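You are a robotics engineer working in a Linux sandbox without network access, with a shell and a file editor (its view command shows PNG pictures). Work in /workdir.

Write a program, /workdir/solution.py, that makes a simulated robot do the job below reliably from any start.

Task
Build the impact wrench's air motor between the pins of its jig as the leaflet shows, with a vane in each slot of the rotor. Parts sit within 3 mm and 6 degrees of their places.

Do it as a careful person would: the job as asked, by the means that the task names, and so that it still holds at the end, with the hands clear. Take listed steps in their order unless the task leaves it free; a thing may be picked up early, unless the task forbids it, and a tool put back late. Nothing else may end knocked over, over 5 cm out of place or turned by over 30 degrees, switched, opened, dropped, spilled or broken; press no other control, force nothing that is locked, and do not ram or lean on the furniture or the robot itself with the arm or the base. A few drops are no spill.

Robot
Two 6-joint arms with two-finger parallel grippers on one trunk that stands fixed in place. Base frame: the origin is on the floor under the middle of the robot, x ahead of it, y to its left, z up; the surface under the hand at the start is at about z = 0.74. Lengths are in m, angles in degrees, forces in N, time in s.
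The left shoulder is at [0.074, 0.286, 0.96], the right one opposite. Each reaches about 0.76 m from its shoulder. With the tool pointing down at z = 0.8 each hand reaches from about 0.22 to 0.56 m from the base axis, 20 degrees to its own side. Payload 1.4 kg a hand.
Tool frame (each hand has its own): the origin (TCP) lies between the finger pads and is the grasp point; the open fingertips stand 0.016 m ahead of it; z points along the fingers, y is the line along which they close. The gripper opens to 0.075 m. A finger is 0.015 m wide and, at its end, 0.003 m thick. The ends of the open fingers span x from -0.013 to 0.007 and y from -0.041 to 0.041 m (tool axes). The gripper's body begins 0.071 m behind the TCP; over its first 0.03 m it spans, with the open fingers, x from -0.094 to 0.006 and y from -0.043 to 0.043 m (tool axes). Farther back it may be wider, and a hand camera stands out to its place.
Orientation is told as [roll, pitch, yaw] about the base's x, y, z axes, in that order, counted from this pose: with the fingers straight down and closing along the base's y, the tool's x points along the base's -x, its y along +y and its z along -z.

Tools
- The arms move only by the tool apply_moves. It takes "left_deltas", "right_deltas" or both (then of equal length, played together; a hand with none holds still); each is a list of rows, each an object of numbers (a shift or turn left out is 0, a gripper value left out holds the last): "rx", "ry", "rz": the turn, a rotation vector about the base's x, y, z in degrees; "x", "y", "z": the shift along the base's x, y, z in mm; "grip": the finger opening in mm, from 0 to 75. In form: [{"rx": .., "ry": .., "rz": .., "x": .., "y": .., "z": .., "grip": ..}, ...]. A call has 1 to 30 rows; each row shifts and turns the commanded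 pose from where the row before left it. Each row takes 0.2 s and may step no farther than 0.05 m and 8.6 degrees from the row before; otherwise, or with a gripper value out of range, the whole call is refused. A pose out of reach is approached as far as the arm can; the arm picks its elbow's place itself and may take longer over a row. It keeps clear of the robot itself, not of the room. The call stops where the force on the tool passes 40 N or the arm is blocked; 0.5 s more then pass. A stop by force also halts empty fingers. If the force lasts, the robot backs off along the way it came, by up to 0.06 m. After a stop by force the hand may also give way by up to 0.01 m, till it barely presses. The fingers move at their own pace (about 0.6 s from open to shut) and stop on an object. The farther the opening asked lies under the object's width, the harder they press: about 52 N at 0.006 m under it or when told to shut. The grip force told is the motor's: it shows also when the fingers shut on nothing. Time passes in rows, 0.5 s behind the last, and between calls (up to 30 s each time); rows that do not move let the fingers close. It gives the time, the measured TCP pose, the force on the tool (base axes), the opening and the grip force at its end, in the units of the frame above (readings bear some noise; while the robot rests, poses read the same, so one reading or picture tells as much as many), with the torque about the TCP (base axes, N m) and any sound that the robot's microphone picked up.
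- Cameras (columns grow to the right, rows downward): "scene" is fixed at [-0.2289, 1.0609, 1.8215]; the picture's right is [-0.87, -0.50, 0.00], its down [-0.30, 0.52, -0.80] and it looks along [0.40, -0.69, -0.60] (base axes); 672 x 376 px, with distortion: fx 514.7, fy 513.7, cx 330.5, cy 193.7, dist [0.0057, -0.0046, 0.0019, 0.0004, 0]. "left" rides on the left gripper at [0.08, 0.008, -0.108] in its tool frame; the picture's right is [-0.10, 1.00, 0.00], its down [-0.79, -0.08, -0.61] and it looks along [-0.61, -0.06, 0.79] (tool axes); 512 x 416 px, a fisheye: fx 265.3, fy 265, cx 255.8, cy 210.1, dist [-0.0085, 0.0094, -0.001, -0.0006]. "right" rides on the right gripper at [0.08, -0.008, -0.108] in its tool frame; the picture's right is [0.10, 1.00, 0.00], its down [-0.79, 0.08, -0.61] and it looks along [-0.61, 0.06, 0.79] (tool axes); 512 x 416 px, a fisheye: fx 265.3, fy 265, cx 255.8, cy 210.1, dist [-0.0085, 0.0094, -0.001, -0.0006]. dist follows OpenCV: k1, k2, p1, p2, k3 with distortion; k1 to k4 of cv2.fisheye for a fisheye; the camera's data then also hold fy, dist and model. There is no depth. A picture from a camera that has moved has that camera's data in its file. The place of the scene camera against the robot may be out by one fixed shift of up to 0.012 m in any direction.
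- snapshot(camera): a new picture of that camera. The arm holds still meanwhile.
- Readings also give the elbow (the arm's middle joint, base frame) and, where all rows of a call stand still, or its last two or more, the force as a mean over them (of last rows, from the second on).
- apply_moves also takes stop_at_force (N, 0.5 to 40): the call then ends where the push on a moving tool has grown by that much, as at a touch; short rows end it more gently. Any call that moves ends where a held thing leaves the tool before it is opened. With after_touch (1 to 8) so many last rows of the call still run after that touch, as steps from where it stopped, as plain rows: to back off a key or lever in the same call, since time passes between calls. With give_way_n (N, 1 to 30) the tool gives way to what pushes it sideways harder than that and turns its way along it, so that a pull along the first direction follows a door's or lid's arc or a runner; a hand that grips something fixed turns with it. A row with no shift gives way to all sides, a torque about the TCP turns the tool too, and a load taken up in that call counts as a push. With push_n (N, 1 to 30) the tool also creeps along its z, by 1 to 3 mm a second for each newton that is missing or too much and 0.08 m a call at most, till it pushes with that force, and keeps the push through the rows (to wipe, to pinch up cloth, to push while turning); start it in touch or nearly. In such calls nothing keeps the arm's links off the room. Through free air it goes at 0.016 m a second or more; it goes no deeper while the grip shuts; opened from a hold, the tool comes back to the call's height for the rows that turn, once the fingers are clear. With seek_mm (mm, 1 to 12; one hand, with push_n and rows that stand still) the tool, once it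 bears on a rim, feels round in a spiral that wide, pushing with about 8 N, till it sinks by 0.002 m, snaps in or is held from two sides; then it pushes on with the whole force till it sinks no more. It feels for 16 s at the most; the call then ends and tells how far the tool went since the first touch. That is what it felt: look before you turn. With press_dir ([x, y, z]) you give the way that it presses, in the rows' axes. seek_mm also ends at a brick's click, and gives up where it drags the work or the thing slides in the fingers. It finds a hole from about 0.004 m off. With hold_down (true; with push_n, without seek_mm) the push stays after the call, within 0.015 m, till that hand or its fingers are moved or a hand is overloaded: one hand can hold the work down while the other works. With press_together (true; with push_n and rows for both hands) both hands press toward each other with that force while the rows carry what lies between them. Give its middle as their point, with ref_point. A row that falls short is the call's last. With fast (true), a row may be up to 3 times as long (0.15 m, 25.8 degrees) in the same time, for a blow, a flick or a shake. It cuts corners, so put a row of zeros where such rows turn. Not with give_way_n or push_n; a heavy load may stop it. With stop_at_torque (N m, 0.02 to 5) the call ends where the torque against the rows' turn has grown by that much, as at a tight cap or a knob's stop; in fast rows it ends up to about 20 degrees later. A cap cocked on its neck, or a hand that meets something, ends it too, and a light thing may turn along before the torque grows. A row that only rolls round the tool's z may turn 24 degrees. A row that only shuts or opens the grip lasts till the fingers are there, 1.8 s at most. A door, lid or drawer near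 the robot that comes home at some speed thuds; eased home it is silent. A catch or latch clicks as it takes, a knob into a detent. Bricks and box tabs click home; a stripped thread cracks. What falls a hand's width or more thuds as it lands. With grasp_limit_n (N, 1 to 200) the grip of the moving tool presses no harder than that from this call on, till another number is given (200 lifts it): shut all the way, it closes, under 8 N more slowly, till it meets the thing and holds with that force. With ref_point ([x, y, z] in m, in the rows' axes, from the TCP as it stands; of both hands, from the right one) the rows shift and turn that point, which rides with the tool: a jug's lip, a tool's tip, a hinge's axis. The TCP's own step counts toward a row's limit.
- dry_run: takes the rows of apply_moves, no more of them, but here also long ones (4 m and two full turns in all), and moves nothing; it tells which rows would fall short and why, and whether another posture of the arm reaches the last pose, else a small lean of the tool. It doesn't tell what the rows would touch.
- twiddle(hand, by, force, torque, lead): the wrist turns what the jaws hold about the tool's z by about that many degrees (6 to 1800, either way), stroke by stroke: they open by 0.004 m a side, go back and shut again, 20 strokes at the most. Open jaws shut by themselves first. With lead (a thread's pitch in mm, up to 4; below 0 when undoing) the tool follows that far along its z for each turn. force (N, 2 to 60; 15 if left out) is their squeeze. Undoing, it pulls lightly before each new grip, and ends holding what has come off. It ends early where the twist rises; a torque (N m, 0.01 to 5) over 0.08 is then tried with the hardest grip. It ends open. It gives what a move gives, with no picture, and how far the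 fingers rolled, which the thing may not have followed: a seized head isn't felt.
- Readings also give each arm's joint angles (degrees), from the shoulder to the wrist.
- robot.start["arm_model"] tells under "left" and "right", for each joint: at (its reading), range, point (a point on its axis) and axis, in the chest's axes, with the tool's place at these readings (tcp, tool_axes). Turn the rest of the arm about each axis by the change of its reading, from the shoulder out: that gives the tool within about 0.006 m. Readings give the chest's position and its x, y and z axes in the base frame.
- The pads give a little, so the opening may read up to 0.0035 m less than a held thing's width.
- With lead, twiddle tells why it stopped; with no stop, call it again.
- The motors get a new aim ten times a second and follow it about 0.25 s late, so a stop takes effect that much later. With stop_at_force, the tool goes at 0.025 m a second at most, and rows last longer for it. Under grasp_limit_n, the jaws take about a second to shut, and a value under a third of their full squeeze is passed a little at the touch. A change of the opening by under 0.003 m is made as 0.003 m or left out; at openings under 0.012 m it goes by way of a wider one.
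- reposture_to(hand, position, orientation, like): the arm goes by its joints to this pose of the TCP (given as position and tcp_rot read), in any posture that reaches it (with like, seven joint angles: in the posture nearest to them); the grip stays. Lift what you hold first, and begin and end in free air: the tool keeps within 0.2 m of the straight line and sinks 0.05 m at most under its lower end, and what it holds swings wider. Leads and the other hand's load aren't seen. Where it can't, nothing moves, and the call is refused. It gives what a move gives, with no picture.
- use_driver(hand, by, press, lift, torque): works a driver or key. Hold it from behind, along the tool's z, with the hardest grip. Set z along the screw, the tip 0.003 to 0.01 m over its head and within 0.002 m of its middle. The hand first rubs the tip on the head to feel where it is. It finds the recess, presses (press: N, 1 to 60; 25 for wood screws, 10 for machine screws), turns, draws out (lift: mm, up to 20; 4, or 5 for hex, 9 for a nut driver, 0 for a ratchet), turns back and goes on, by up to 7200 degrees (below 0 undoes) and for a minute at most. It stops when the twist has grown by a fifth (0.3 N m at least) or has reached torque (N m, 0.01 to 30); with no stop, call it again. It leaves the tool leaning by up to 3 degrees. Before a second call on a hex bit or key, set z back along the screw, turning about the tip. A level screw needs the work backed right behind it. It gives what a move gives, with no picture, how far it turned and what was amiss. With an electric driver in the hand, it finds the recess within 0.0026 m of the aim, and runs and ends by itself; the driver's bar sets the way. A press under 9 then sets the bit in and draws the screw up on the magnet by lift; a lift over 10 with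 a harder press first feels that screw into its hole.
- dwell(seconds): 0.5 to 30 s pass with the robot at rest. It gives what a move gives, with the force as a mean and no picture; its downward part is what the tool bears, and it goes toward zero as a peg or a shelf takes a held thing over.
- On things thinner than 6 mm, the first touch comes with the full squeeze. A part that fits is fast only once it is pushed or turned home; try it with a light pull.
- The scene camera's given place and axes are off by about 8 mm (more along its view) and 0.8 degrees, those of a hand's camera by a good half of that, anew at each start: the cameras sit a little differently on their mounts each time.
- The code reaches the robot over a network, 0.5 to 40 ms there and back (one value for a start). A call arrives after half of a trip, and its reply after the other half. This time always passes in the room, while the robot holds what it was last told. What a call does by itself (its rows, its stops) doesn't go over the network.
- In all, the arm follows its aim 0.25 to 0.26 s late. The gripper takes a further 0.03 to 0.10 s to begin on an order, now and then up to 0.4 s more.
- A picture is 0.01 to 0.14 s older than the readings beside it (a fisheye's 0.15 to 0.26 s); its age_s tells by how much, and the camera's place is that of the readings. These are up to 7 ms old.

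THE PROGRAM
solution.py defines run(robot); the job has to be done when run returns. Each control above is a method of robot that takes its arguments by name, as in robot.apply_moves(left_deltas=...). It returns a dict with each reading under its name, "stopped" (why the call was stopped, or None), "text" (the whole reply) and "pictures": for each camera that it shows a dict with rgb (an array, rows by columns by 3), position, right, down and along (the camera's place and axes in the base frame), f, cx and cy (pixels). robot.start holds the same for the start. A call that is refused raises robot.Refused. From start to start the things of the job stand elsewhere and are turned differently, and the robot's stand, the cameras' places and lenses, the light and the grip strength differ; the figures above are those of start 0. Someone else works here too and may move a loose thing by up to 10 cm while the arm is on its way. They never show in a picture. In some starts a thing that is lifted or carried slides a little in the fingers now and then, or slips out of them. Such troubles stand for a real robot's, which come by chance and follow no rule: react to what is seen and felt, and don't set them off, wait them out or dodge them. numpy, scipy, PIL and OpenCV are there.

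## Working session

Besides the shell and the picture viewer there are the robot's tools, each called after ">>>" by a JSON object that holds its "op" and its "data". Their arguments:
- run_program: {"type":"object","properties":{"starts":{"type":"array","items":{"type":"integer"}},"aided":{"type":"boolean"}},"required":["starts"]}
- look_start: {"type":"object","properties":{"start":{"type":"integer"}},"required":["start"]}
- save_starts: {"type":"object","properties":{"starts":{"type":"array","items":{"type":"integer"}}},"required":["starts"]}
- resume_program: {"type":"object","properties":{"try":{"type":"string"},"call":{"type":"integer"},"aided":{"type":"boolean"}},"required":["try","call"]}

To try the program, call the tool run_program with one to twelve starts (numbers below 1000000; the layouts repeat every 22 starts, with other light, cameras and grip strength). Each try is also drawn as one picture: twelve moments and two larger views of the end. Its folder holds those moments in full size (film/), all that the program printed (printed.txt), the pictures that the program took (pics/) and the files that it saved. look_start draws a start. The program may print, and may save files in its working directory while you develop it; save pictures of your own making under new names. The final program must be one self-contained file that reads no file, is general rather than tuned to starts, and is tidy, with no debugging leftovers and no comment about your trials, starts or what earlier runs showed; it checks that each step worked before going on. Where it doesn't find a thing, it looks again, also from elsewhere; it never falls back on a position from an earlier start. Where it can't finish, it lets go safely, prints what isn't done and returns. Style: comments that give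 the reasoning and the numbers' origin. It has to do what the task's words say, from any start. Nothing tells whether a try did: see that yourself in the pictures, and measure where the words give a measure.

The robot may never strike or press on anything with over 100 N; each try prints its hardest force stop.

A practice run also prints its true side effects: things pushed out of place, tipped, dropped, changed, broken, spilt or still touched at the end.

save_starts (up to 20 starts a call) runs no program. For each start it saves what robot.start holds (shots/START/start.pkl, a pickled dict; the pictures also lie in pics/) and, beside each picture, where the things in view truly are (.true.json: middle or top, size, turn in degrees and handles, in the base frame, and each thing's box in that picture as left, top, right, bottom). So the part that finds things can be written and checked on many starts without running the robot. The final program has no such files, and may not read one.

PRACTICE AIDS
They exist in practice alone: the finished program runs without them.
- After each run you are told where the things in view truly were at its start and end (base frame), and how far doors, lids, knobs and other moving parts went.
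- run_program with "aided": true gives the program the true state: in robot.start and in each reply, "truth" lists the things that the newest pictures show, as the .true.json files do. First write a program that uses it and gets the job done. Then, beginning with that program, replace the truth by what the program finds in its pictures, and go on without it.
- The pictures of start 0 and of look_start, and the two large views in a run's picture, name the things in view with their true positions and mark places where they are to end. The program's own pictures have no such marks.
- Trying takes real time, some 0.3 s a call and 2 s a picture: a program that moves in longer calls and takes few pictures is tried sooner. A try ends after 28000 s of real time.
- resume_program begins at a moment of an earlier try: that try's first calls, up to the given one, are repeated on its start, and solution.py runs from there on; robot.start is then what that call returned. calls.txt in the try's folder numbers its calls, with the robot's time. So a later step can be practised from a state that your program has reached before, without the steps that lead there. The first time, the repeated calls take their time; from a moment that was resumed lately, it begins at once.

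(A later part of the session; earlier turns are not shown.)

```bash
cd /workdir && ls && wc -l src/* solution.py && cat src/90_job*
```

```text
__pycache__
build.sh
dev
log.txt
pics
runs
shots
solution.py
src
start0
tmp
    91 src/10_geom.py
   133 src/20_shapes.py
   256 src/25_parts.py
   323 src/30_view.py
    64 src/40_chain.py
   196 src/50_arm.py
   240 src/60_find.py
   330 src/70_bench.py
   280 src/80_moves.py
   333 src/90_job.py
  2246 solution.py
  4492 total


# ---------------------------------------------------------------- the job

SLOTS = range(0, 360, 60)  # the slots' headings in the rotor's frame
WAYS = (30, -30, 90, -90, 150, -150)  # and in the room, as the leaflet shows them; the roomiest first
# A vane is let go at one of these depths, as the shaft and the pins allow; at the last, the fingertips are just
# over the rotor. It drops the rest of the way, and the farther that is, the more it may bounce outward.
VANE_DEPTHS = np.array([15, 19, 22, 25])


def room_in_slot(way):
    """How much play a vane has between the hub and the cylinder's wall, in a slot with this heading."""
    return Cylinder.BORE + Cylinder.BORE_AT[1] * np.cos(np.radians(way)) - Rotor.SLOT_R - 2 * Vane.HALF_X


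def in_slot(way, depth, flip):
    """A vane's pose over the rotor's origin, with its lower end at the hub.
    Where there is room, its top leans outward, which keeps the fingers off the shaft."""
    corner = Pose(Rotor.SLOT_R * EX + EZ * (Rotor.HEIGHT - depth), turn(EY * (5 if room_in_slot(way) > 3 else 0)))
    return upright((0, 0, 0), way) @ corner @ upright(Vane.HALF_X * EX, flip)


class Job(Handling):
    def __init__(self, robot):
        super().__init__(robot)
        self.stack = [self.black, self.cylinder, self.rotor, self.bronze]  # in the leaflet's order
        self.off_hub = dict.fromkeys(SLOTS)  # how far each slot's vane lies out; None while it has none
        self.setbacks, self.push_backs = dict.fromkeys(WAYS, 0), 0
        self.move = None  # the latest one
        self.in_doubt = True

    @property
    def empty(self):
        return [slot for slot in SLOTS if self.off_hub[slot] is None]

    def missing(self):
        """What is left to do, in order."""
        names = [part.shape.NAME for part in self.stack if part.holder is not self.jig]
        return names[:-1] + ["vane"] * len(self.empty) + names[-1:]

    def step(self):
        if self.in_doubt:
            self.take_stock()
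            return
        part = next(part for part in self.stack if part.holder is not self.jig)
        if part is self.rotor:
            self.fit_rotor()
        elif part is not self.bronze:
            self.fit_ring(part)
        elif self.strays():
            self.push_back(self.strays()[0])
        elif self.empty:
            self.fit_next_vane()
        elif self.ready_to_close():
            self.fit_ring(part)

    def take_stock(self):
        """Finds out afresh whether the part last handled is in the jig, and where the rest is."""
        if self.move:
            self.move.arm.failed_at.append(self.move.arm.goal)
        self.free_hands()
        if self.move and self.move.thing in self.stack:
            part, views = self.move.thing, []
            part.holder = None
            while len(views) < 2 and not part.holder:
                views.append(self.inspect(np.zeros(3), views))
                self.see_seated(views[-1], part)
        if self.move and self.rotor.holder and self.move.thing is not self.bronze:
            self.check_slots(SLOTS, [])
        self.move = None
        self.survey()
        self.in_doubt = False

    def free_hands(self):
        """A rotor that was being turned stays in the jig;
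        a vane, which would fall over on the table, goes back into the rack."""
        if not self.move:
            return
        move, thing = self.move, self.move.thing
        self.picture(move.arm)
        if not move.arm.held:
            if move.arm.opening < move.grasps.release - 2:  # they may have been stopped while they shut on it
                move.arm.fingers(move.grasps.release)
            return
        if thing in self.vanes and thing.pose.tilt < 10:
            rim = Pose(np.r_[thing.seat[:2], Rack.HEIGHT])
            stages = [(self.enter, rim, (0.6, 0.3), crosswise, lengthwise), (self.seat, Pose(thing.seat))]
            with suppress(Trouble):
                self.put_in(move, self.rack, rim.moved(EZ * 25), stages)
                thing.holder = self.rack
        if thing.holder:
            self.let_go(move)
        elif move.arm.held:
            spot = next(iter(self.free_spots(35, thing.pose.p, 1)), thing.pose.p)
            self.set_down(move, on_table(thing.shape, Pose(spot, thing.pose.R)))

    def take(self, move, name):
        if not move:
            raise Trouble(f"no hand can bring the {name} to its place")
        self.move = move
        self.pick(move)

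    def fetch(self, part, grasps_at, goals, worths=0.0):
        """Takes up a part for one of these goals; where no single move will do, it is first set down anew."""
        for _ in range(3):
            move = self.plan(part, grasps_at(part.pose), goals, worths)
            if move:
                break
            self.rearrange(part, grasps_at, goals)
        self.take(move, part.shape.NAME)
        return move

    def rearrange(self, part, grasps_at, goals):
        """Turns a part on the table, or moves it to a free place, to where a hand gets it better.
        A rotor or a vane that lies stays so, since it would hardly stand; a ring is stood up."""
        stays = not isinstance(part.shape, Ring) and part.pose.tilt > 20
        lies = stays or part.pose.tilt > 50
        flat = turn_onto(part.pose.R[:, 2], unit(part.pose.R[:, 2] * [1, 1, 0]) if stays else EZ) @ part.pose.R
        on_edge = part in self.vanes and abs(flat[2, 0]) > 0.7
        if on_edge:  # let go aslant, with the lower finger just over the table, it falls flat
            flat = flat @ turn(EZ * 40)
        if lies:
            spots = self.free_spots(42, -EX * 130, 10 if stays else 4)
        else:
            spots = [part.pose.p] + self.free_spots(42, part.pose.p, 2)
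        poses = [Pose(spot, turn(EZ * yaw) @ flat) @ Pose(-EZ * part.shape.HEIGHT / 2)
                 for spot in spots for yaw in range(0, 360, 15 if stays else 45)]
        stops = [on_table(part.shape, pose).moved(EZ * 9 * on_edge) for pose in poses]
        move = None
        for grasps in lying_grasps(part.shape, part.pose) if lies else [grasps_at(part.pose)]:
            move = move or stops and self.plan_stopover(part, grasps, stops, grasps_at(stops[0]), goals)
        self.take(move, part.shape.NAME)
        self.set_down(move, move.goal)
        if part in self.vanes:
            self.find_vane(part, [part.pose @ Pose(EZ * Vane.HEIGHT / 2)])
        elif not self.see(self.look(move.arm), part, 8, 180):
            raise Trouble(f"the {part.shape.NAME} didn't stay where it was put")

    def put_in(self, move, base, above, stages):
        """Carries the held thing to a pose above its place, and takes it through the stages of going in."""
        for tries_left in (2, 1, 0):
            try:
                self.travel(move.arm, base.pose @ above @ move.thing.grip.inv())
                self.look(move.arm)
                for stage, *arguments in stages:
                    stage(move.arm, base, *arguments)
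                return
            except Trouble:
                if not (tries_left and move.arm.held):
                    raise

    def leave(self, move):
        self.let_go(move)
        move.thing.pose = move.goal
        if not self.see_seated(self.look(move.arm), move.thing, 15):
            raise Trouble(f"the {move.thing.shape.NAME} is not to be seen at its place")

    def fit_ring(self, ring):
        # The leaflet has the cylinder's thick wall on the label's side.
        goals = [upright(ring.seat, yaw) for yaw in range(-90, 270, ring.shape.SYMMETRY)]
        move = self.fetch(ring, lambda pose: ring_grasps(ring.shape), goals)
        rim = Pose(EZ * Jig.PIN_TOP, move.goal.R)
        stages = [(self.enter, rim, (0.6, 0.6), twist, spiral), (self.seat, move.goal)]
        self.put_in(move, self.jig, rim.moved(EZ * 12), stages)
        self.leave(move)

    def fit_rotor(self):
        """Its body goes into the middle of the bore, then its stub into the black plate."""
        yaws = np.arange(0, 360, 10)
        goals = [upright(self.rotor.seat, yaw) for yaw in yaws]
        move = self.fetch(self.rotor, shaft_grasps, goals, 8 * (yaws % 60 == WAYS[0]))
        rim = move.goal.moved(EX * Cylinder.BORE_AT[1] + EZ * Cylinder.HEIGHT)
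        self.put_in(move, self.jig, rim.moved(EZ * (Jig.PIN_TOP + 10 - ON_CYLINDER)),
                    [(self.enter, rim, (1, 1), spiral), (self.seat, rim.moved(-EZ * 20)),
                     (self.enter, move.goal.moved(EZ * Rotor.STUB), (0.5, 0.5), spiral), (self.seat, move.goal)])
        self.leave(move)

    def turn_rotor(self, angle):
        """By this angle or, where no hand can do that in one go, by a part of it."""
        rotor, shares = self.rotor, np.array([1, 0.5, 0.25])
        goals = [rotor.pose.moved(by=EZ * share * np.clip(angle, -70, 70)) for share in shares]
        move = self.plan(rotor, shaft_grasps(rotor.pose), goals, 30 * shares)
        if not move:
            raise Trouble("no hand can turn the rotor")
        self.move, angle = move, wrap(move.goal.yaw - rotor.pose.yaw)
        self.close_on(move)
        start = move.arm.goal @ rotor.grip
        # The vanes creep outward the less, the brisker the turn.
        # They trail askew; a little too far and back straightens them.
        beyond = angle + 3 * np.sign(angle)
        steps = [*np.linspace(0, beyond, 2 + int(abs(beyond) / 8)), beyond, beyond, angle]
        move.arm.move(*(start.moved(by=EZ * step) @ rotor.grip.inv() for step in steps), turning=8.3)
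        self.leave(move)

    def bring_slot(self, slots, way, within):
        """Turns the rotor till one of these slots has this heading in the room; tells which one."""
        for attempt in range(12):
            slot = min(slots, key=lambda slot: abs(wrap(way - self.rotor.pose.yaw - slot)))
            angle = wrap(way - self.rotor.pose.yaw - slot)
            if abs(angle) < within + min(0.5 * attempt, 2):
                return slot
            self.turn_rotor(angle)
        raise Trouble("the rotor doesn't follow the hand")

    def plan_vane(self, vane, way):
        """Into a slot with this heading in the room. Depth counts the more, the more room there is to bounce."""
        goals = [Pose(self.rotor.pose.p) @ in_slot(way, depth, flip) for depth in VANE_DEPTHS for flip in (0, 180)]
        # From the side, a low hand hides too much of the rotor.
        grasps = vane_grasps(35 if abs(wrap(way - 90, 180)) < 30 else 50)
        return self.plan(vane, grasps, goals, 0.7 * min(room_in_slot(way), 5) * VANE_DEPTHS.repeat(2))

    def choose_slot(self, vane):
        """Vanes creep outward as the rotor turns, so it is turned only when no empty slot suits a hand where it is."""
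        turns = lambda way, slot: round(abs(wrap(way - self.rotor.pose.yaw - slot)) / 60)
        choices = [(way, slot) for way in WAYS for slot in self.empty]
        for way, slot in sorted(choices, key=lambda choice: turns(*choice) + self.setbacks[choice[0]]):
            if self.plan_vane(vane, way):
                self.bring_slot([slot], way, 3.5)
                move = self.plan_vane(vane, self.rotor.pose.yaw + slot)
                if move:
                    return move, way, slot
        raise Trouble("no hand can bring the vane to a slot")

    def fit_next_vane(self):
        """It goes to the end of the queue, so that the others come first if this one gives trouble."""
        if not self.vanes:
            raise Trouble("a vane is not to be found")
        vane = self.vanes.pop(0)
        self.vanes.append(vane)
        if not vane.pose:
            self.survey()
            spots = likely_spots(self.overview, vane.shape, self.known())
            spots.sort(key=lambda spot: np.linalg.norm((spot.p - vane.last.p)[:2]))
            self.find_vane(vane, spots + [self.rack.pose @ Pose(vane.seat)])
        move, slot = self.fit_standing_vane(vane) if vane.pose.tilt < 10 else self.fit_lying_vane(vane)
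        self.let_go(move)
        vane.lose()
        self.check_slots([slot], [self.look(move.arm)])
        if slot in self.empty:
            raise Trouble("the vane is not to be seen in its slot")
        self.vanes.remove(vane)

    def fit_standing_vane(self, vane):
        rotor = self.rotor
        move, way, slot = self.choose_slot(vane)
        goal = upright(rotor.pose.p, rotor.pose.yaw).inv() @ move.goal
        self.take(move, "vane")
        play = min(room_in_slot(way) / 2, 2)
        rim = goal.moved(play * level(slot) + EZ * (Rotor.HEIGHT - goal.p[2]))
        patterns = (crosswise, lengthwise) if play > 1 else (lengthwise, crosswise)
        stages = [(self.enter, rim, (min(play, 1), 0.3), *patterns), (self.seat, rim.moved(-EZ * 13)),
                  (self.lower, goal.moved(-1.5 * level(slot)))]  # so that it surely meets the hub
        self.setbacks[way] += 1
        self.put_in(move, rotor, rim.moved(EZ * 25), stages)
        self.setbacks[way] -= 1
        return move, slot

    def fit_lying_vane(self, vane):
        """Lying flat, it can only be had by its edges. The hand takes it leaning backward as far as the table lets it,
        and brings it upright by leaning forward. A finger then goes between it and the shaft, so it needs room."""
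        rotor, way = self.rotor, min(WAYS[:2], key=self.setbacks.get)
        self.setbacks[way] += 1
        slot = self.bring_slot(self.empty, way, 3.5)
        base, radius = upright(rotor.pose.p, rotor.pose.yaw), Rotor.SLOT_R + Vane.HALF_X + 0.7 * room_in_slot(way)
        place = radius * level(slot) + EZ * (Rotor.HEIGHT - VANE_DEPTHS[0])
        goals = [base @ upright(place, slot + flip) for flip in (0, 180)]
        move = self.fetch(vane, lambda pose: lying_vane_grasps(pose, [180], [-30], [-13]), goals)
        goal = base.inv() @ move.goal
        # The low camera tells its place across the slot poorly; set on short of that, it slides in as the arm gives.
        rim = goal.moved(EZ * VANE_DEPTHS[0] + 3 * unit((goal @ move.grasp.p - goal.p) * [1, 1, 0]))
        stages = [(self.enter, rim, (1, 0.6), crosswise, lengthwise), (self.seat, goal)]
        self.put_in(move, rotor, rim.moved(EZ * 25), stages)
        self.setbacks[way] -= 1
        return move, slot

    def strays(self):
        """The slots whose vanes are nearly 3 mm from their place, 0.5 mm off the hub.
        To push one back lets the others creep, so the bound widens each time."""
        return [slot for slot in SLOTS if (self.off_hub[slot] or 0) > 3.3 + 0.15 * self.push_backs]

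    def push_back(self, slot):
        """The cylinder's thick wall does that, as the vane is turned there."""
        self.push_backs += 1
        self.bring_slot([slot], np.copysign(150, wrap(self.rotor.pose.yaw + slot)), 2)
        self.off_hub[slot] = 0

    def ready_to_close(self):
        """A last look at what the bronze plate is to cover."""
        self.bring_slot(SLOTS, WAYS[0], 2)
        self.check_slots(SLOTS, [])
        self.bring_slot(SLOTS, WAYS[0], 3)
        return not self.empty and not self.strays()

    def check_slots(self, slots, views):
        """Notes how the vanes lie in these slots. The shaft or a pin hides one of them from each side."""
        unseen, rotor = set(slots), self.rotor
        for k in range(9):
            if k in (5, 7):
                if unseen.isdisjoint(self.empty):  # a vane that has been seen is not worth a turn
                    return
                self.turn_rotor(25)
            if k == len(views):
                views.append(self.inspect(rotor.seat, views[-2:]))
            if not self.see(views[k], rotor):
                continue
            for slot in sorted(unseen):
                pose = rotor.pose @ upright((0, 0, 0), slot)
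                if slot_shows(views[k], pose, self.known(self.cylinder)):
                    unseen.remove(slot)
                    self.off_hub[slot] = vane_off_hub(views[k], pose)
            if not unseen:
                return
        raise Trouble("the rotor's slots are not to be seen")


def run(robot):
    job, troubles = Job(robot), []
    while job.missing() and troubles.count(len(job.missing())) < 8:
        try:
            job.step()
        except (Trouble, robot.Refused) as trouble:
            print(f"{trouble}; looking again")
            troubles.append(len(job.missing()))
            job.in_doubt = True
    for last_step in [job.free_hands] + [arm.park for arm in job.arms]:
        for _ in range(3):
            try:
                last_step()
                break
            except (Trouble, robot.Refused) as trouble:
                print(trouble)
    print("not done: " + ", ".join(job.missing()) if job.missing() else "the air motor is built")
```

```bash
cd /workdir && cat tmp/mc2.py && cat dev/ed.py && cat build.sh
```

```text
exec(open('/workdir/tmp/mc.py').read().split("if __name__")[0])
base=dict(TC=.15,GROW=.03,FREE=2.3)
ev('base',make(**base))
def sortedq(pol,key):
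    def p(w): w.queue.sort(key=lambda v:key(w,v)); pol(w)
    return p
ev('fewest first',sortedq(make(**base),lambda w,v:len(w.ways(v))))
ev('fixed order 1,3,5,0,2,4',sortedq(make(**base),lambda w,v:(v+1)%2))
ev('fixed order 1,3,0,2,5,4',sortedq(make(**base),lambda w,v:[1,3,0,2,5,4].index(v)))
src=open('/workdir/tmp/mc.py').read()
mk=src[src.index('def make'):src.index('def ev')].replace('WALL[','CAP[')
exec(mk); CAP={30:6.35,90:3.75,150:1.15}
ev('cap 3.75',make(**base))
ev('cap 3.75 fewest',sortedq(make(**base),lambda w,v:len(w.ways(v))))
ev('cap 3.75 fewest free 2.6',sortedq(make(TC=.1,GROW=.02,FREE=2.6),lambda w,v:len(w.ways(v))))
ev('cap 3.75 fewest creep .7',sortedq(make(TC=.1,GROW=.02,FREE=2.3,CREEP=.7),lambda w,v:len(w.ways(v))))
ev('cap 3.75 fewest creep 1',sortedq(make(TC=.1,GROW=.02,FREE=2.3,CREEP=1),lambda w,v:len(w.ways(v))))
def sub(p,a,b):
    import glob
    p=glob.glob(f'/workdir/src/{p}*')[0] if '/' not in p else p
    s=open(p).read(); assert s.count(a)==1,(p,a,s.count(a)); open(p,'w').write(s.replace(a,b))
def cut(p,a,b,new):
    import glob
    p=glob.glob(f'/workdir/src/{p}*')[0] if '/' not in p else p
    s=open(p).read(); assert s.count(a)==1,(p,a,s.count(a)); i=s.index(a); j=s.index(b,i+len(a)) if b else len(s); open(p,'w').write(s[:i]+new+s[j:])
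#!/bin/bash
# build.sh [final | extra files]
cd /workdir
if [ "$1" = final ]; then cat src/*.py > solution.py; else cat src/*.py "$@" dev/hooks.py > solution.py; fi
python -m py_compile solution.py
```

>>> {"op": "run_program", "data": {"starts": [408,409,410,411,412,413,414,415]}}

```text
start 408: the program ran to its end; ended at 654 s after 469 calls; force stops 0; side effects: none; picture: runs/055_start408/film.png
truly, at the start (base frame, m): black end plate middle [0.405, 0.151, 0.746], turned 41.0 degrees; motor cylinder middle [0.412, 0.292, 0.76], turned -39.0 degrees; slotted rotor middle [0.475, -0.12, 0.783], turned -95.0 degrees; bronze end plate middle [0.518, 0.222, 0.746], turned -81.0 degrees; fibre vane middle [0.368, -0.075, 0.764], turned -95.0 degrees; fibre vane middle [0.412, -0.079, 0.764], turned -95.0 degrees; fibre vane middle [0.364, -0.11, 0.764], turned -95.0 degrees; fibre vane middle [0.409, -0.114, 0.764], turned -95.0 degrees; fibre vane middle [0.361, -0.145, 0.764], turned -95.0 degrees; fibre vane middle [0.406, -0.149, 0.764], turned -95.0 degrees; vane rack middle [0.427, -0.116, 0.749], turned -95.0 degrees; chisel grease pot middle [0.346, -0.337, 0.76], turned -90.0 degrees; steel planet gear middle [0.366, 0.354, 0.746], turned -90.0 degrees; spare motor brush middle [0.421, -0.377, 0.754], turned -90.0 degrees; care kit tray middle [0.181, -0.432, 0.752], turned -90.0 degrees; red pot lid middle [0.348, -0.427, 0.745], turned 90.0 degrees
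truly, at the end (base frame, m): black end plate middle [0.501, 0.006, 0.762], turned 90.0 degrees; motor cylinder middle [0.501, 0.005, 0.788], turned -90.0 degrees; slotted rotor middle [0.501, 0.006, 0.793], turned -90.0 degrees; bronze end plate middle [0.501, 0.005, 0.814], turned -91.0 degrees; chisel grease pot middle [0.346, -0.337, 0.76], turned -90.0 degrees; care kit tray middle [0.181, -0.432, 0.752], turned -90.0 degrees; red pot lid middle [0.348, -0.427, 0.745], turned 90.0 degrees; small oil bottle middle [0.346, -0.507, 0.783], turned -90.0 degrees; steel planet gear middle [0.366, 0.354, 0.746], turned -90.0 degrees; spare motor brush middle [0.421, -0.377, 0.754], turned -90.0 degrees; spare motor brush middle [0.421, -0.437, 0.754], turned -90.0 degrees; small ball bearing middle [0.421, 0.405, 0.744], turned -90.0 degrees; knurled nut middle [0.476, 0.44, 0.749], turned 90.0 degrees; black planet carrier middle [0.546, 0.412, 0.773], turned -90.0 degrees; motor pinion middle [0.546, 0.348, 0.772], turned -90.0 degrees; output carrier middle [0.546, 0.488, 0.774], turned -90.0 degrees
the air motor is built

start 409: the program ran to its end; ended at 1090 s after 760 calls; force stops 0; side effects: none; picture: runs/055_start409/film.png
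truly, at the start (base frame, m): black end plate middle [0.51, 0.163, 0.746], turned 101.0 degrees; motor cylinder middle [0.52, 0.072, 0.76], turned -102.0 degrees; slotted rotor middle [0.62, -0.204, 0.783], turned -83.0 degrees; bronze end plate middle [0.651, 0.165, 0.746], turned -69.0 degrees; fibre vane middle [0.506, -0.182, 0.764], turned -83.0 degrees; fibre vane middle [0.551, -0.176, 0.764], turned -83.0 degrees; fibre vane middle [0.51, -0.216, 0.764], turned -83.0 degrees; fibre vane middle [0.555, -0.211, 0.764], turned -83.0 degrees; fibre vane middle [0.514, -0.251, 0.764], turned -83.0 degrees; fibre vane middle [0.559, -0.246, 0.764], turned -83.0 degrees; chisel grease pot middle [0.446, -0.387, 0.76], turned -90.0 degrees; care kit tray middle [0.281, -0.482, 0.752], turned -90.0 degrees; red pot lid middle [0.448, -0.478, 0.745], turned 90.0 degrees; spare motor brush middle [0.521, -0.427, 0.754], turned -90.0 degrees; vane rack middle [0.573, -0.209, 0.749], turned -83.0 degrees; spare motor brush middle [0.521, -0.487, 0.754], turned -90.0 degrees
truly, at the end (base frame, m): black end plate middle [0.601, -0.045, 0.762], turned 90.0 degrees; motor cylinder middle [0.601, -0.045, 0.788], turned -90.0 degrees; slotted rotor middle [0.601, -0.045, 0.793], turned 29.0 degrees; bronze end plate middle [0.601, -0.045, 0.814], turned -89.0 degrees; care kit tray middle [0.281, -0.482, 0.752], turned -90.0 degrees; chisel grease pot middle [0.446, -0.387, 0.76], turned -90.0 degrees; red pot lid middle [0.448, -0.478, 0.745], turned 90.0 degrees; small oil bottle middle [0.446, -0.557, 0.783], turned -90.0 degrees; steel planet gear middle [0.466, 0.304, 0.746], turned -90.0 degrees; spare motor brush middle [0.521, -0.427, 0.754], turned -90.0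 degrees; small ball bearing middle [0.521, 0.355, 0.744], turned -90.0 degrees; spare motor brush middle [0.521, -0.487, 0.754], turned -90.0 degrees; knurled nut middle [0.576, 0.39, 0.749], turned 90.0 degrees; output carrier middle [0.646, 0.438, 0.774], turned -90.0 degrees; vane rack middle [0.575, -0.209, 0.749], turned -83.0 degrees; black planet carrier middle [0.646, 0.362, 0.773], turned -90.0 degrees
the fingers missed the rotor; looking again
the rotor is not where it was; looking again
the air motor is built

start 410: the program ran to its end; ended at 766 s after 520 calls; force stops 0; side effects: none; picture: runs/055_start410/film.png
truly, at the start (base frame, m): black end plate middle [0.432, 0.063, 0.746], turned -136.0 degrees; motor cylinder middle [0.44, 0.189, 0.76], turned 153.0 degrees; slotted rotor middle [0.622, -0.148, 0.758], turned 87.0 degrees; bronze end plate middle [0.595, 0.113, 0.746], turned -62.0 degrees; fibre vane middle [0.418, -0.088, 0.764], turned -92.0 degrees; fibre vane middle [0.463, -0.09, 0.764], turned -92.0 degrees; fibre vane middle [0.417, -0.123, 0.764], turned -92.0 degrees; fibre vane middle [0.462, -0.125, 0.764], turned -92.0 degrees; fibre vane middle [0.415, -0.158, 0.764], turned -92.0 degrees; fibre vane middle [0.46, -0.16, 0.764], turned -92.0 degrees; chisel grease pot middle [0.396, -0.337, 0.76], turned -90.0 degrees; vane rack middle [0.48, -0.125, 0.749], turned -92.0 degrees; care kit tray middle [0.231, -0.432, 0.752], turned -90.0 degrees; spare motor brush middle [0.471, -0.377, 0.754], turned -90.0 degrees; red pot lid middle [0.398, -0.427, 0.745], turned 90.0 degrees; spare motor brush middle [0.471, -0.437, 0.754], turned -90.0 degrees
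truly, at the end (base frame, m): black end plate middle [0.551, 0.006, 0.762], turned -90.0 degrees; motor cylinder middle [0.551, 0.005, 0.788], turned -91.0 degrees; slotted rotor middle [0.551, 0.006, 0.793], turned 89.0 degrees; bronze end plate middle [0.551, 0.005, 0.814], turned -90.0 degrees; care kit tray middle [0.231, -0.432, 0.752], turned -90.0 degrees; chisel grease pot middle [0.396, -0.337, 0.76], turned -90.0 degrees; small oil bottle middle [0.396, -0.507, 0.783], turned -90.0 degrees; red pot lid middle [0.398, -0.427, 0.745], turned 90.0 degrees; steel planet gear middle [0.416, 0.406, 0.746], turned -90.0 degrees; steel planet gear middle [0.416, 0.354, 0.746], turned -90.0 degrees; spare motor brush middle [0.471, -0.377, 0.754], turned -90.0 degrees; spare motor brush middle [0.471, -0.437, 0.754], turned -90.0 degrees; small ball bearing middle [0.471, 0.405, 0.744], turned -90.0 degrees; bronze planet gear middle [0.471, 0.453, 0.745], turned -90.0 degrees; knurled nut middle [0.526, 0.44, 0.749], turned 90.0 degrees; black planet carrier middle [0.596, 0.412, 0.773], turned -90.0 degrees
the air motor is built

start 411: the program ran to its end; ended at 694 s after 506 calls; force stops 0; side effects: none; picture: runs/055_start411/film.png
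truly, at the start (base frame, m): black end plate middle [0.414, 0.136, 0.746], turned -109.0 degrees; motor cylinder middle [0.537, 0.15, 0.76], turned 120.0 degrees; slotted rotor middle [0.508, -0.125, 0.783], turned -79.0 degrees; bronze end plate middle [0.401, 0.016, 0.746], turned 14.0 degrees; fibre vane middle [0.392, -0.112, 0.764], turned -79.0 degrees; fibre vane middle [0.436, -0.103, 0.764], turned -79.0 degrees; fibre vane middle [0.399, -0.146, 0.764], turned -79.0 degrees; fibre vane middle [0.443, -0.137, 0.764], turned -79.0 degrees; fibre vane middle [0.406, -0.181, 0.764], turned -79.0 degrees; fibre vane middle [0.45, -0.172, 0.764], turned -79.0 degrees; steel planet gear middle [0.366, 0.406, 0.746], turned -90.0 degrees; steel planet gear middle [0.366, 0.458, 0.746], turned -90.0 degrees; steel planet gear middle [0.366, 0.354, 0.746], turned -90.0 degrees; vane rack middle [0.461, -0.134, 0.749], turned -79.0 degrees; steel planet gear middle [0.366, 0.51, 0.746], turned -90.0 degrees; chisel grease pot middle [0.346, -0.337, 0.76], turned -90.0 degrees
truly, at the end (base frame, m): black end plate middle [0.501, 0.005, 0.762], turned -90.0 degrees; motor cylinder middle [0.501, 0.005, 0.788], turned -90.0 degrees; slotted rotor middle [0.501, 0.005, 0.793], turned -89.0 degrees; bronze end plate middle [0.501, 0.005, 0.814], turned -90.0 degrees; chisel grease pot middle [0.346, -0.337, 0.76], turned -90.0 degrees; care kit tray middle [0.181, -0.432, 0.752], turned -90.0 degrees; small oil bottle middle [0.346, -0.507, 0.783], turned -90.0 degrees; red pot lid middle [0.348, -0.427, 0.745], turned 90.0 degrees; steel planet gear middle [0.366, 0.406, 0.746], turned -90.0 degrees; steel planet gear middle [0.366, 0.354, 0.746], turned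 -90.0 degrees; steel planet gear middle [0.366, 0.458, 0.746], turned -90.0 degrees; steel planet gear middle [0.366, 0.51, 0.746], turned -90.0 degrees; spare motor brush middle [0.421, -0.377, 0.754], turned -90.0 degrees; spare motor brush middle [0.421, -0.437, 0.754], turned -90.0 degrees; small ball bearing middle [0.421, 0.405, 0.744], turned -90.0 degrees; bronze planet gear middle [0.421, 0.453, 0.745], turned -90.0 degrees
the air motor is built

start 412: the program ran to its end; ended at 571 s after 435 calls; force stops 0; side effects: none; picture: runs/055_start412/film.png
truly, at the start (base frame, m): black end plate middle [0.372, 0.136, 0.746], turned 120.0 degrees; motor cylinder middle [0.47, 0.339, 0.76], turned 137.0 degrees; slotted rotor middle [0.46, -0.115, 0.783], turned -95.0 degrees; bronze end plate middle [0.47, 0.222, 0.746], turned -31.0 degrees; fibre vane middle [0.353, -0.071, 0.764], turned -95.0 degrees; fibre vane middle [0.397, -0.075, 0.764], turned -95.0 degrees; fibre vane middle [0.35, -0.106, 0.764], turned -95.0 degrees; fibre vane middle [0.395, -0.11, 0.764], turned -95.0 degrees; fibre vane middle [0.347, -0.141, 0.764], turned -95.0 degrees; fibre vane middle [0.392, -0.145, 0.764], turned -95.0 degrees; chisel grease pot middle [0.346, -0.287, 0.76], turned -90.0 degrees; vane rack middle [0.413, -0.111, 0.749], turned -95.0 degrees; care kit tray middle [0.181, -0.382, 0.752], turned -90.0 degrees; spare motor brush middle [0.421, -0.327, 0.754], turned -90.0 degrees; red pot lid middle [0.348, -0.378, 0.745], turned 90.0 degrees; spare motor brush middle [0.421, -0.387, 0.754], turned -90.0 degrees
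truly, at the end (base frame, m): black end plate middle [0.501, 0.055, 0.762], turned 90.0 degrees; motor cylinder middle [0.501, 0.055, 0.788], turned -91.0 degrees; slotted rotor middle [0.501, 0.055, 0.793], turned -32.0 degrees; bronze end plate middle [0.501, 0.055, 0.814], turned -89.0 degrees; small oil bottle middle [0.346, -0.457, 0.783], turned -90.0 degrees; red pot lid middle [0.348, -0.378, 0.745], turned 90.0 degrees; care kit tray middle [0.181, -0.382, 0.752], turned -90.0 degrees; steel planet gear middle [0.366, 0.404, 0.746], turned -90.0 degrees; steel planet gear middle [0.366, 0.456, 0.746], turned -90.0 degrees; chisel grease pot middle [0.346, -0.287, 0.76], turned -90.0 degrees; steel planet gear middle [0.366, 0.508, 0.746], turned -90.0 degrees; spare motor brush middle [0.421, -0.387, 0.754], turned -90.0 degrees; spare motor brush middle [0.421, -0.327, 0.754], turned -90.0 degrees; small ball bearing middle [0.421, 0.455, 0.744], turned -90.0 degrees; bronze planet gear middle [0.421, 0.503, 0.745], turned -90.0 degrees; bronze planet gear middle [0.421, 0.555, 0.745], turned -90.0 degrees
the air motor is built

start 413: the program ran to its end; ended at 654 s after 482 calls; force stops 0; side effects: none; picture: runs/055_start413/film.png
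truly, at the start (base frame, m): black end plate middle [0.447, 0.163, 0.746], turned -135.0 degrees; motor cylinder middle [0.458, 0.265, 0.76], turned 7.0 degrees; slotted rotor middle [0.583, -0.098, 0.762], turned -102.0 degrees; bronze end plate middle [0.393, 0.047, 0.746], turned -54.0 degrees; fibre vane middle [0.391, -0.06, 0.764], turned -94.0 degrees; fibre vane middle [0.436, -0.063, 0.764], turned -94.0 degrees; fibre vane middle [0.389, -0.095, 0.764], turned -94.0 degrees; fibre vane middle [0.434, -0.098, 0.764], turned -94.0 degrees; fibre vane middle [0.386, -0.129, 0.764], turned -94.0 degrees; fibre vane middle [0.431, -0.133, 0.764], turned -94.0 degrees; small oil bottle middle [0.346, -0.457, 0.783], turned -90.0 degrees; red pot lid middle [0.348, -0.378, 0.745], turned 90.0 degrees; care kit tray middle [0.181, -0.382, 0.752], turned -90.0 degrees; spare motor brush middle [0.421, -0.387, 0.754], turned -90.0 degrees; chisel grease pot middle [0.346, -0.287, 0.76], turned -90.0 degrees; spare motor brush middle [0.421, -0.327, 0.754], turned -90.0 degrees
truly, at the end (base frame, m): black end plate middle [0.501, 0.055, 0.762], turned -90.0 degrees; motor cylinder middle [0.501, 0.055, 0.788], turned -90.0 degrees; slotted rotor middle [0.501, 0.055, 0.793], turned 150.0 degrees; bronze end plate middle [0.501, 0.055, 0.814], turned -91.0 degrees; small oil bottle middle [0.346, -0.457, 0.783], turned -90.0 degrees; red pot lid middle [0.348, -0.378, 0.745], turned 90.0 degrees; care kit tray middle [0.181, -0.382, 0.752], turned -90.0 degrees; steel planet gear middle [0.366, 0.404, 0.746], turned -90.0 degrees; chisel grease pot middle [0.346, -0.287, 0.76], turned -90.0 degrees; steel planet gear middle [0.366, 0.456, 0.746], turned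 -90.0 degrees; spare motor brush middle [0.421, -0.387, 0.754], turned -90.0 degrees; steel planet gear middle [0.366, 0.508, 0.746], turned -90.0 degrees; spare motor brush middle [0.421, -0.327, 0.754], turned -90.0 degrees; small ball bearing middle [0.421, 0.455, 0.744], turned -90.0 degrees; steel planet gear middle [0.366, 0.56, 0.746], turned -90.0 degrees; bronze planet gear middle [0.421, 0.503, 0.745], turned -90.0 degrees
the air motor is built

start 414: the program ran to its end; ended at 788 s after 550 calls; force stops 0; side effects: none; picture: runs/055_start414/film.png
truly, at the start (base frame, m): black end plate middle [0.384, 0.111, 0.746], turned 101.0 degrees; motor cylinder middle [0.493, 0.127, 0.76], turned -112.0 degrees; slotted rotor middle [0.548, -0.147, 0.758], turned -123.0 degrees; bronze end plate middle [0.391, 0.025, 0.746], turned -100.0 degrees; fibre vane middle [0.371, -0.062, 0.764], turned -110.0 degrees; fibre vane middle [0.414, -0.078, 0.764], turned -110.0 degrees; fibre vane middle [0.359, -0.095, 0.764], turned -110.0 degrees; fibre vane middle [0.402, -0.111, 0.764], turned -110.0 degrees; fibre vane middle [0.347, -0.128, 0.764], turned -110.0 degrees; fibre vane middle [0.39, -0.143, 0.764], turned -110.0 degrees; steel planet gear middle [0.366, 0.406, 0.746], turned -90.0 degrees; steel planet gear middle [0.366, 0.458, 0.746], turned -90.0 degrees; vane rack middle [0.419, -0.117, 0.749], turned -110.0 degrees; steel planet gear middle [0.366, 0.354, 0.746], turned -90.0 degrees; steel planet gear middle [0.366, 0.51, 0.746], turned -90.0 degrees; bronze planet gear middle [0.421, 0.453, 0.745], turned -90.0 degrees
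truly, at the end (base frame, m): black end plate middle [0.501, 0.005, 0.762], turned 90.0 degrees; motor cylinder middle [0.501, 0.005, 0.788], turned -90.0 degrees; slotted rotor middle [0.501, 0.005, 0.793], turned 30.0 degrees; bronze end plate middle [0.501, 0.005, 0.814], turned -90.0 degrees; chisel grease pot middle [0.346, -0.337, 0.76], turned -90.0 degrees; care kit tray middle [0.181, -0.432, 0.752], turned -90.0 degrees; small oil bottle middle [0.346, -0.507, 0.783], turned -90.0 degrees; red pot lid middle [0.348, -0.427, 0.745], turned 90.0 degrees; steel planet gear middle [0.366, 0.406, 0.746], turned -90.0 degrees; steel planet gear middle [0.366, 0.354, 0.746], turned -90.0 degrees; spare motor brush middle [0.421, -0.377, 0.754], turned -90.0 degrees; spare motor brush middle [0.421, -0.437, 0.754], turned -90.0 degrees; small ball bearing middle [0.421, 0.405, 0.744], turned -90.0 degrees; bronze planet gear middle [0.421, 0.453, 0.745], turned -90.0 degrees; knurled nut middle [0.476, 0.44, 0.749], turned 90.0 degrees; knurled nut middle [0.476, 0.5, 0.749], turned 90.0 degrees
the air motor is built

start 415: the program ran to its end; ended at 694 s after 486 calls; force stops 0; side effects: none; picture: runs/055_start415/film.png
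truly, at the start (base frame, m): black end plate middle [0.366, 0.193, 0.746], turned 17.0 degrees; motor cylinder middle [0.416, -0.024, 0.76], turned -48.0 degrees; slotted rotor middle [0.525, -0.161, 0.783], turned -99.0 degrees; bronze end plate middle [0.54, 0.211, 0.746], turned -121.0 degrees; fibre vane middle [0.422, -0.108, 0.764], turned -99.0 degrees; fibre vane middle [0.416, -0.143, 0.764], turned -99.0 degrees; fibre vane middle [0.46, -0.15, 0.764], turned -99.0 degrees; fibre vane middle [0.41, -0.177, 0.764], turned -99.0 degrees; fibre vane middle [0.454, -0.185, 0.764], turned -99.0 degrees; chisel grease pot middle [0.346, -0.337, 0.76], turned -90.0 degrees; spare motor brush middle [0.421, -0.377, 0.754], turned -90.0 degrees; vane rack middle [0.478, -0.153, 0.749], turned -99.0 degrees; red pot lid middle [0.348, -0.428, 0.745], turned 90.0 degrees; care kit tray middle [0.181, -0.432, 0.752], turned -90.0 degrees; spare motor brush middle [0.421, -0.437, 0.754], turned -90.0 degrees; small oil bottle middle [0.346, -0.507, 0.783], turned -90.0 degrees
truly, at the end (base frame, m): black end plate middle [0.501, 0.005, 0.762], turned -90.0 degrees; motor cylinder middle [0.501, 0.005, 0.788], turned -89.0 degrees; slotted rotor middle [0.501, 0.005, 0.793], turned -89.0 degrees; bronze end plate middle [0.501, 0.005, 0.814], turned -91.0 degrees; chisel grease pot middle [0.346, -0.337, 0.76], turned -90.0 degrees; care kit tray middle [0.181, -0.432, 0.752], turned -90.0 degrees; red pot lid middle [0.348, -0.428, 0.745], turned 90.0 degrees; small oil bottle middle [0.346, -0.507, 0.783], turned -90.0 degrees; steel planet gear middle [0.366, 0.406, 0.746], turned -90.0 degrees; steel planet gear middle [0.366, 0.354, 0.746], turned -90.0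 degrees; steel planet gear middle [0.366, 0.458, 0.746], turned -90.0 degrees; spare motor brush middle [0.421, -0.377, 0.754], turned -90.0 degrees; spare motor brush middle [0.421, -0.437, 0.754], turned -90.0 degrees; small ball bearing middle [0.421, 0.405, 0.744], turned -90.0 degrees; bronze planet gear middle [0.421, 0.453, 0.745], turned -90.0 degrees; bronze planet gear middle [0.421, 0.505, 0.745], turned -90.0 degrees
the black end plate has slipped from the fingers; looking again
the air motor is built
```

```bash
cd /workdir && cat tmp/mc.py
```

```text
import pickle,numpy as np,sys,random,math
REACH={**pickle.load(open('/workdir/tmp/reach0.pkl','rb')),**pickle.load(open('/workdir/tmp/reach1.pkl','rb'))}
WAYS=(30,-30,90,-90,150,-150); SLOTS=range(0,360,60)
wrap=lambda a:(a+180)%360-180
WALL={30:6.2,90:3.3,150:1.1}
B={15:[-0.5,0.9,0.9,1.,3.1,3.1,3.8,3.8,4.7,5.,6.2,-0.4,0.2,5.3],
19:[-0.3,-0.2,0,0,0,0.1,0.1,0.3,0.5,0.6,0.7,1.,1.5,2.3,2.3,2.7,2.8,3.2,3.9,-0.5,-0.4,0,0.1,0.4,0.6,1.6,2.7,3.,4.1,5.6],
22:[-0.5,0.1,0.1,1.2,1.2,1.4,2.,4.9,-.4,0,0,0,.3,.5,2.5],
25:[-0.3,-0.1,0,0,0.3,0.4,0.4,1.1,1.3,2.1,-0.5,-0.3,-0.3,-0.2,-0.2,-0.2,-0.2,-0.1,-0.1,-0.1,-0.1,0,0.1,0.1,0.1,0.2,0.3,0.3,0.3,0.8,0.9,1.1,1.1,1.3,1.3,1.4,1.7,1.9,1.9,3.7]}
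B90=[0.1,0.3,0.3,0.4,0.4,0.6,0.7,0.9,1.2,1.3,1.9,2.8,2.9,2.9,3.5,3.6,0,0.3,0.4,0.5,0.5,0.5,0.5,1.,1.,1.,1.4,1.7,2.1,2.1,2.3,2.9,3.,3.4,3.8,1.3,1.6,3.2,0.3,0.3,1.2,1.5,2.1]
class W:
    def __init__(s,L): s.L=L; s.yaw=30; s.true=dict.fromkeys(SLOTS); s.off=dict.fromkeys(SLOTS); s.n=0; s.turns=0; s.looks=0; s.rate=random.uniform(.45,.95); s.queue=list(range(6))
    def way(s,k): return wrap(s.yaw+k)
    def ways(s,v=None): return {w:x[0] for w,x in zip(WAYS,REACH[s.L][s.queue[0] if v is None else v]) if x}
    def turn(s,d):
        s.yaw+=60*d; s.turns+=1
        for k in SLOTS:
            if s.true[k] is not None: s.true[k]=min(s.true[k]+max(0,random.gauss(s.rate,.4)),WALL[abs(s.way(k))])
    def bring(s,k,w):
        while s.way(k)!=w: s.turn(1 if wrap(w-s.way(k))>0 else -1)
    def meas(s,k):
        t=s.true[k]
        s.off[k]=None if t is None else t+random.gauss(.35 if t>WALL[abs(s.way(k))]-.4 else .1,.22)
    def look(s):
        s.looks+=1
        for k in SLOTS: s.meas(k)
    def fill(s,k):
        w=abs(s.way(k)); d=s.ways()[s.way(k)]; d=min(B,key=lambda b:abs(b-d)); s.queue.pop(0)
        s.true[k]=min(max(0,random.choice(B[d] if w==30 else B90)-.1) if w<150 else 1,WALL[w]); s.meas(k)
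    @property
    def empty(s): return [k for k in SLOTS if s.off[k] is None]
def old(w):
    pb=0
    strays=lambda:[k for k in SLOTS if (w.off[k] or 0)>3.3+.15*pb]
    while True:
        if strays():
            k=strays()[0]; pb+=1; w.bring(k,int(math.copysign(150,w.way(k)))); w.off[k]=0
        elif w.empty:
            way,k=min(((a,k) for a in WAYS if a in w.ways() for k in w.empty),key=lambda c:abs(wrap(c[0]-w.way(c[1]))))
            w.bring(k,way); w.fill(k)
        else:
            w.look()
            if not strays(): return
def make(CREEP=.8,FREE=2,TC=.5,GROW=.1,BOUNCE=1.2,MAXT=5,relook=True,P=2):
  def foresee(w,turns,ways):
    cost,fills,final=(TC+GROW*w.turns)*abs(turns),[],{}
    for k in SLOTS:
        passed=[wrap(w.way(k)+60*int(np.sign(turns))*s) for s in range(abs(turns)+1)]
        first,off=0,w.off[k]
        if off is None:
            stops=[s for s,a in enumerate(passed) if a in ways]
            if not stops: return 1e9,turns,[]
            first=stops[-1]; off=BOUNCE; fills.append((first,WAYS.index(passed[first]),passed[first],k))
        off=min(off,WALL[abs(passed[first])])
        for a in passed[first+1:]: off=min(off+CREEP,WALL[abs(a)])
        cost+=max(off-FREE,0)**P
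    return cost,turns,fills
  def step(w,d):
    w.turn(d)
    for k in SLOTS:
        if w.off[k] is not None: w.off[k]=min(w.off[k]+CREEP,WALL[abs(w.way(k))])
  def new(w):
    looked=False
    while True:
        c,t,f=min(foresee(w,t,w.ways() if w.empty else ()) for t in range(-MAXT,MAXT+1))
        if f:
            first,_,a,k=min(f)
            for _ in range(first): step(w,int(np.sign(t)))
            w.fill(k); looked=False
        elif t:
            for _ in range(abs(t)): step(w,int(np.sign(t)))
            looked=False
        elif not looked: w.look(); looked=True
        else: return
  return new
def ev(name,pol,N=300):
    random.seed(1); res={}
    for grp,Ls in (('near',[L for L in REACH if L not in(1,6,7,13,14,20)]),('far',[1,6,7,14,20]),('13',[13])):
        r=[]
        for i in range(N*3):
            w=W(Ls[i%len(Ls)]); pol(w); r.append((max(w.true.values()),w.turns))
        r=np.array(r); res[grp]='>3.4 %4.1f%% >3.2 %4.1f%% >3 %4.1f%% turns %.1f/%d'%(100*(r[:,0]>3.4).mean(),100*(r[:,0]>3.2).mean(),100*(r[:,0]>3).mean(),r[:,1].mean(),r[:,1].max())
    print('%-34s'%name,' | '.join(k+' '+v for k,v in res.items()),flush=True)
if __name__=='__main__':
    ev('old',old)
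    for kw in [{},dict(TC=.2),dict(TC=.2,GROW=.03),dict(TC=.1,GROW=.01),dict(TC=.1,GROW=.01,FREE=2.5),dict(TC=.05,GROW=.01,FREE=2.5),dict(TC=.2,GROW=.03,FREE=1.5),dict(TC=.3,GROW=.03,FREE=1.5,P=3)]:
        ev(str(kw).replace("'",'').replace(' ',''),make(**kw))
```

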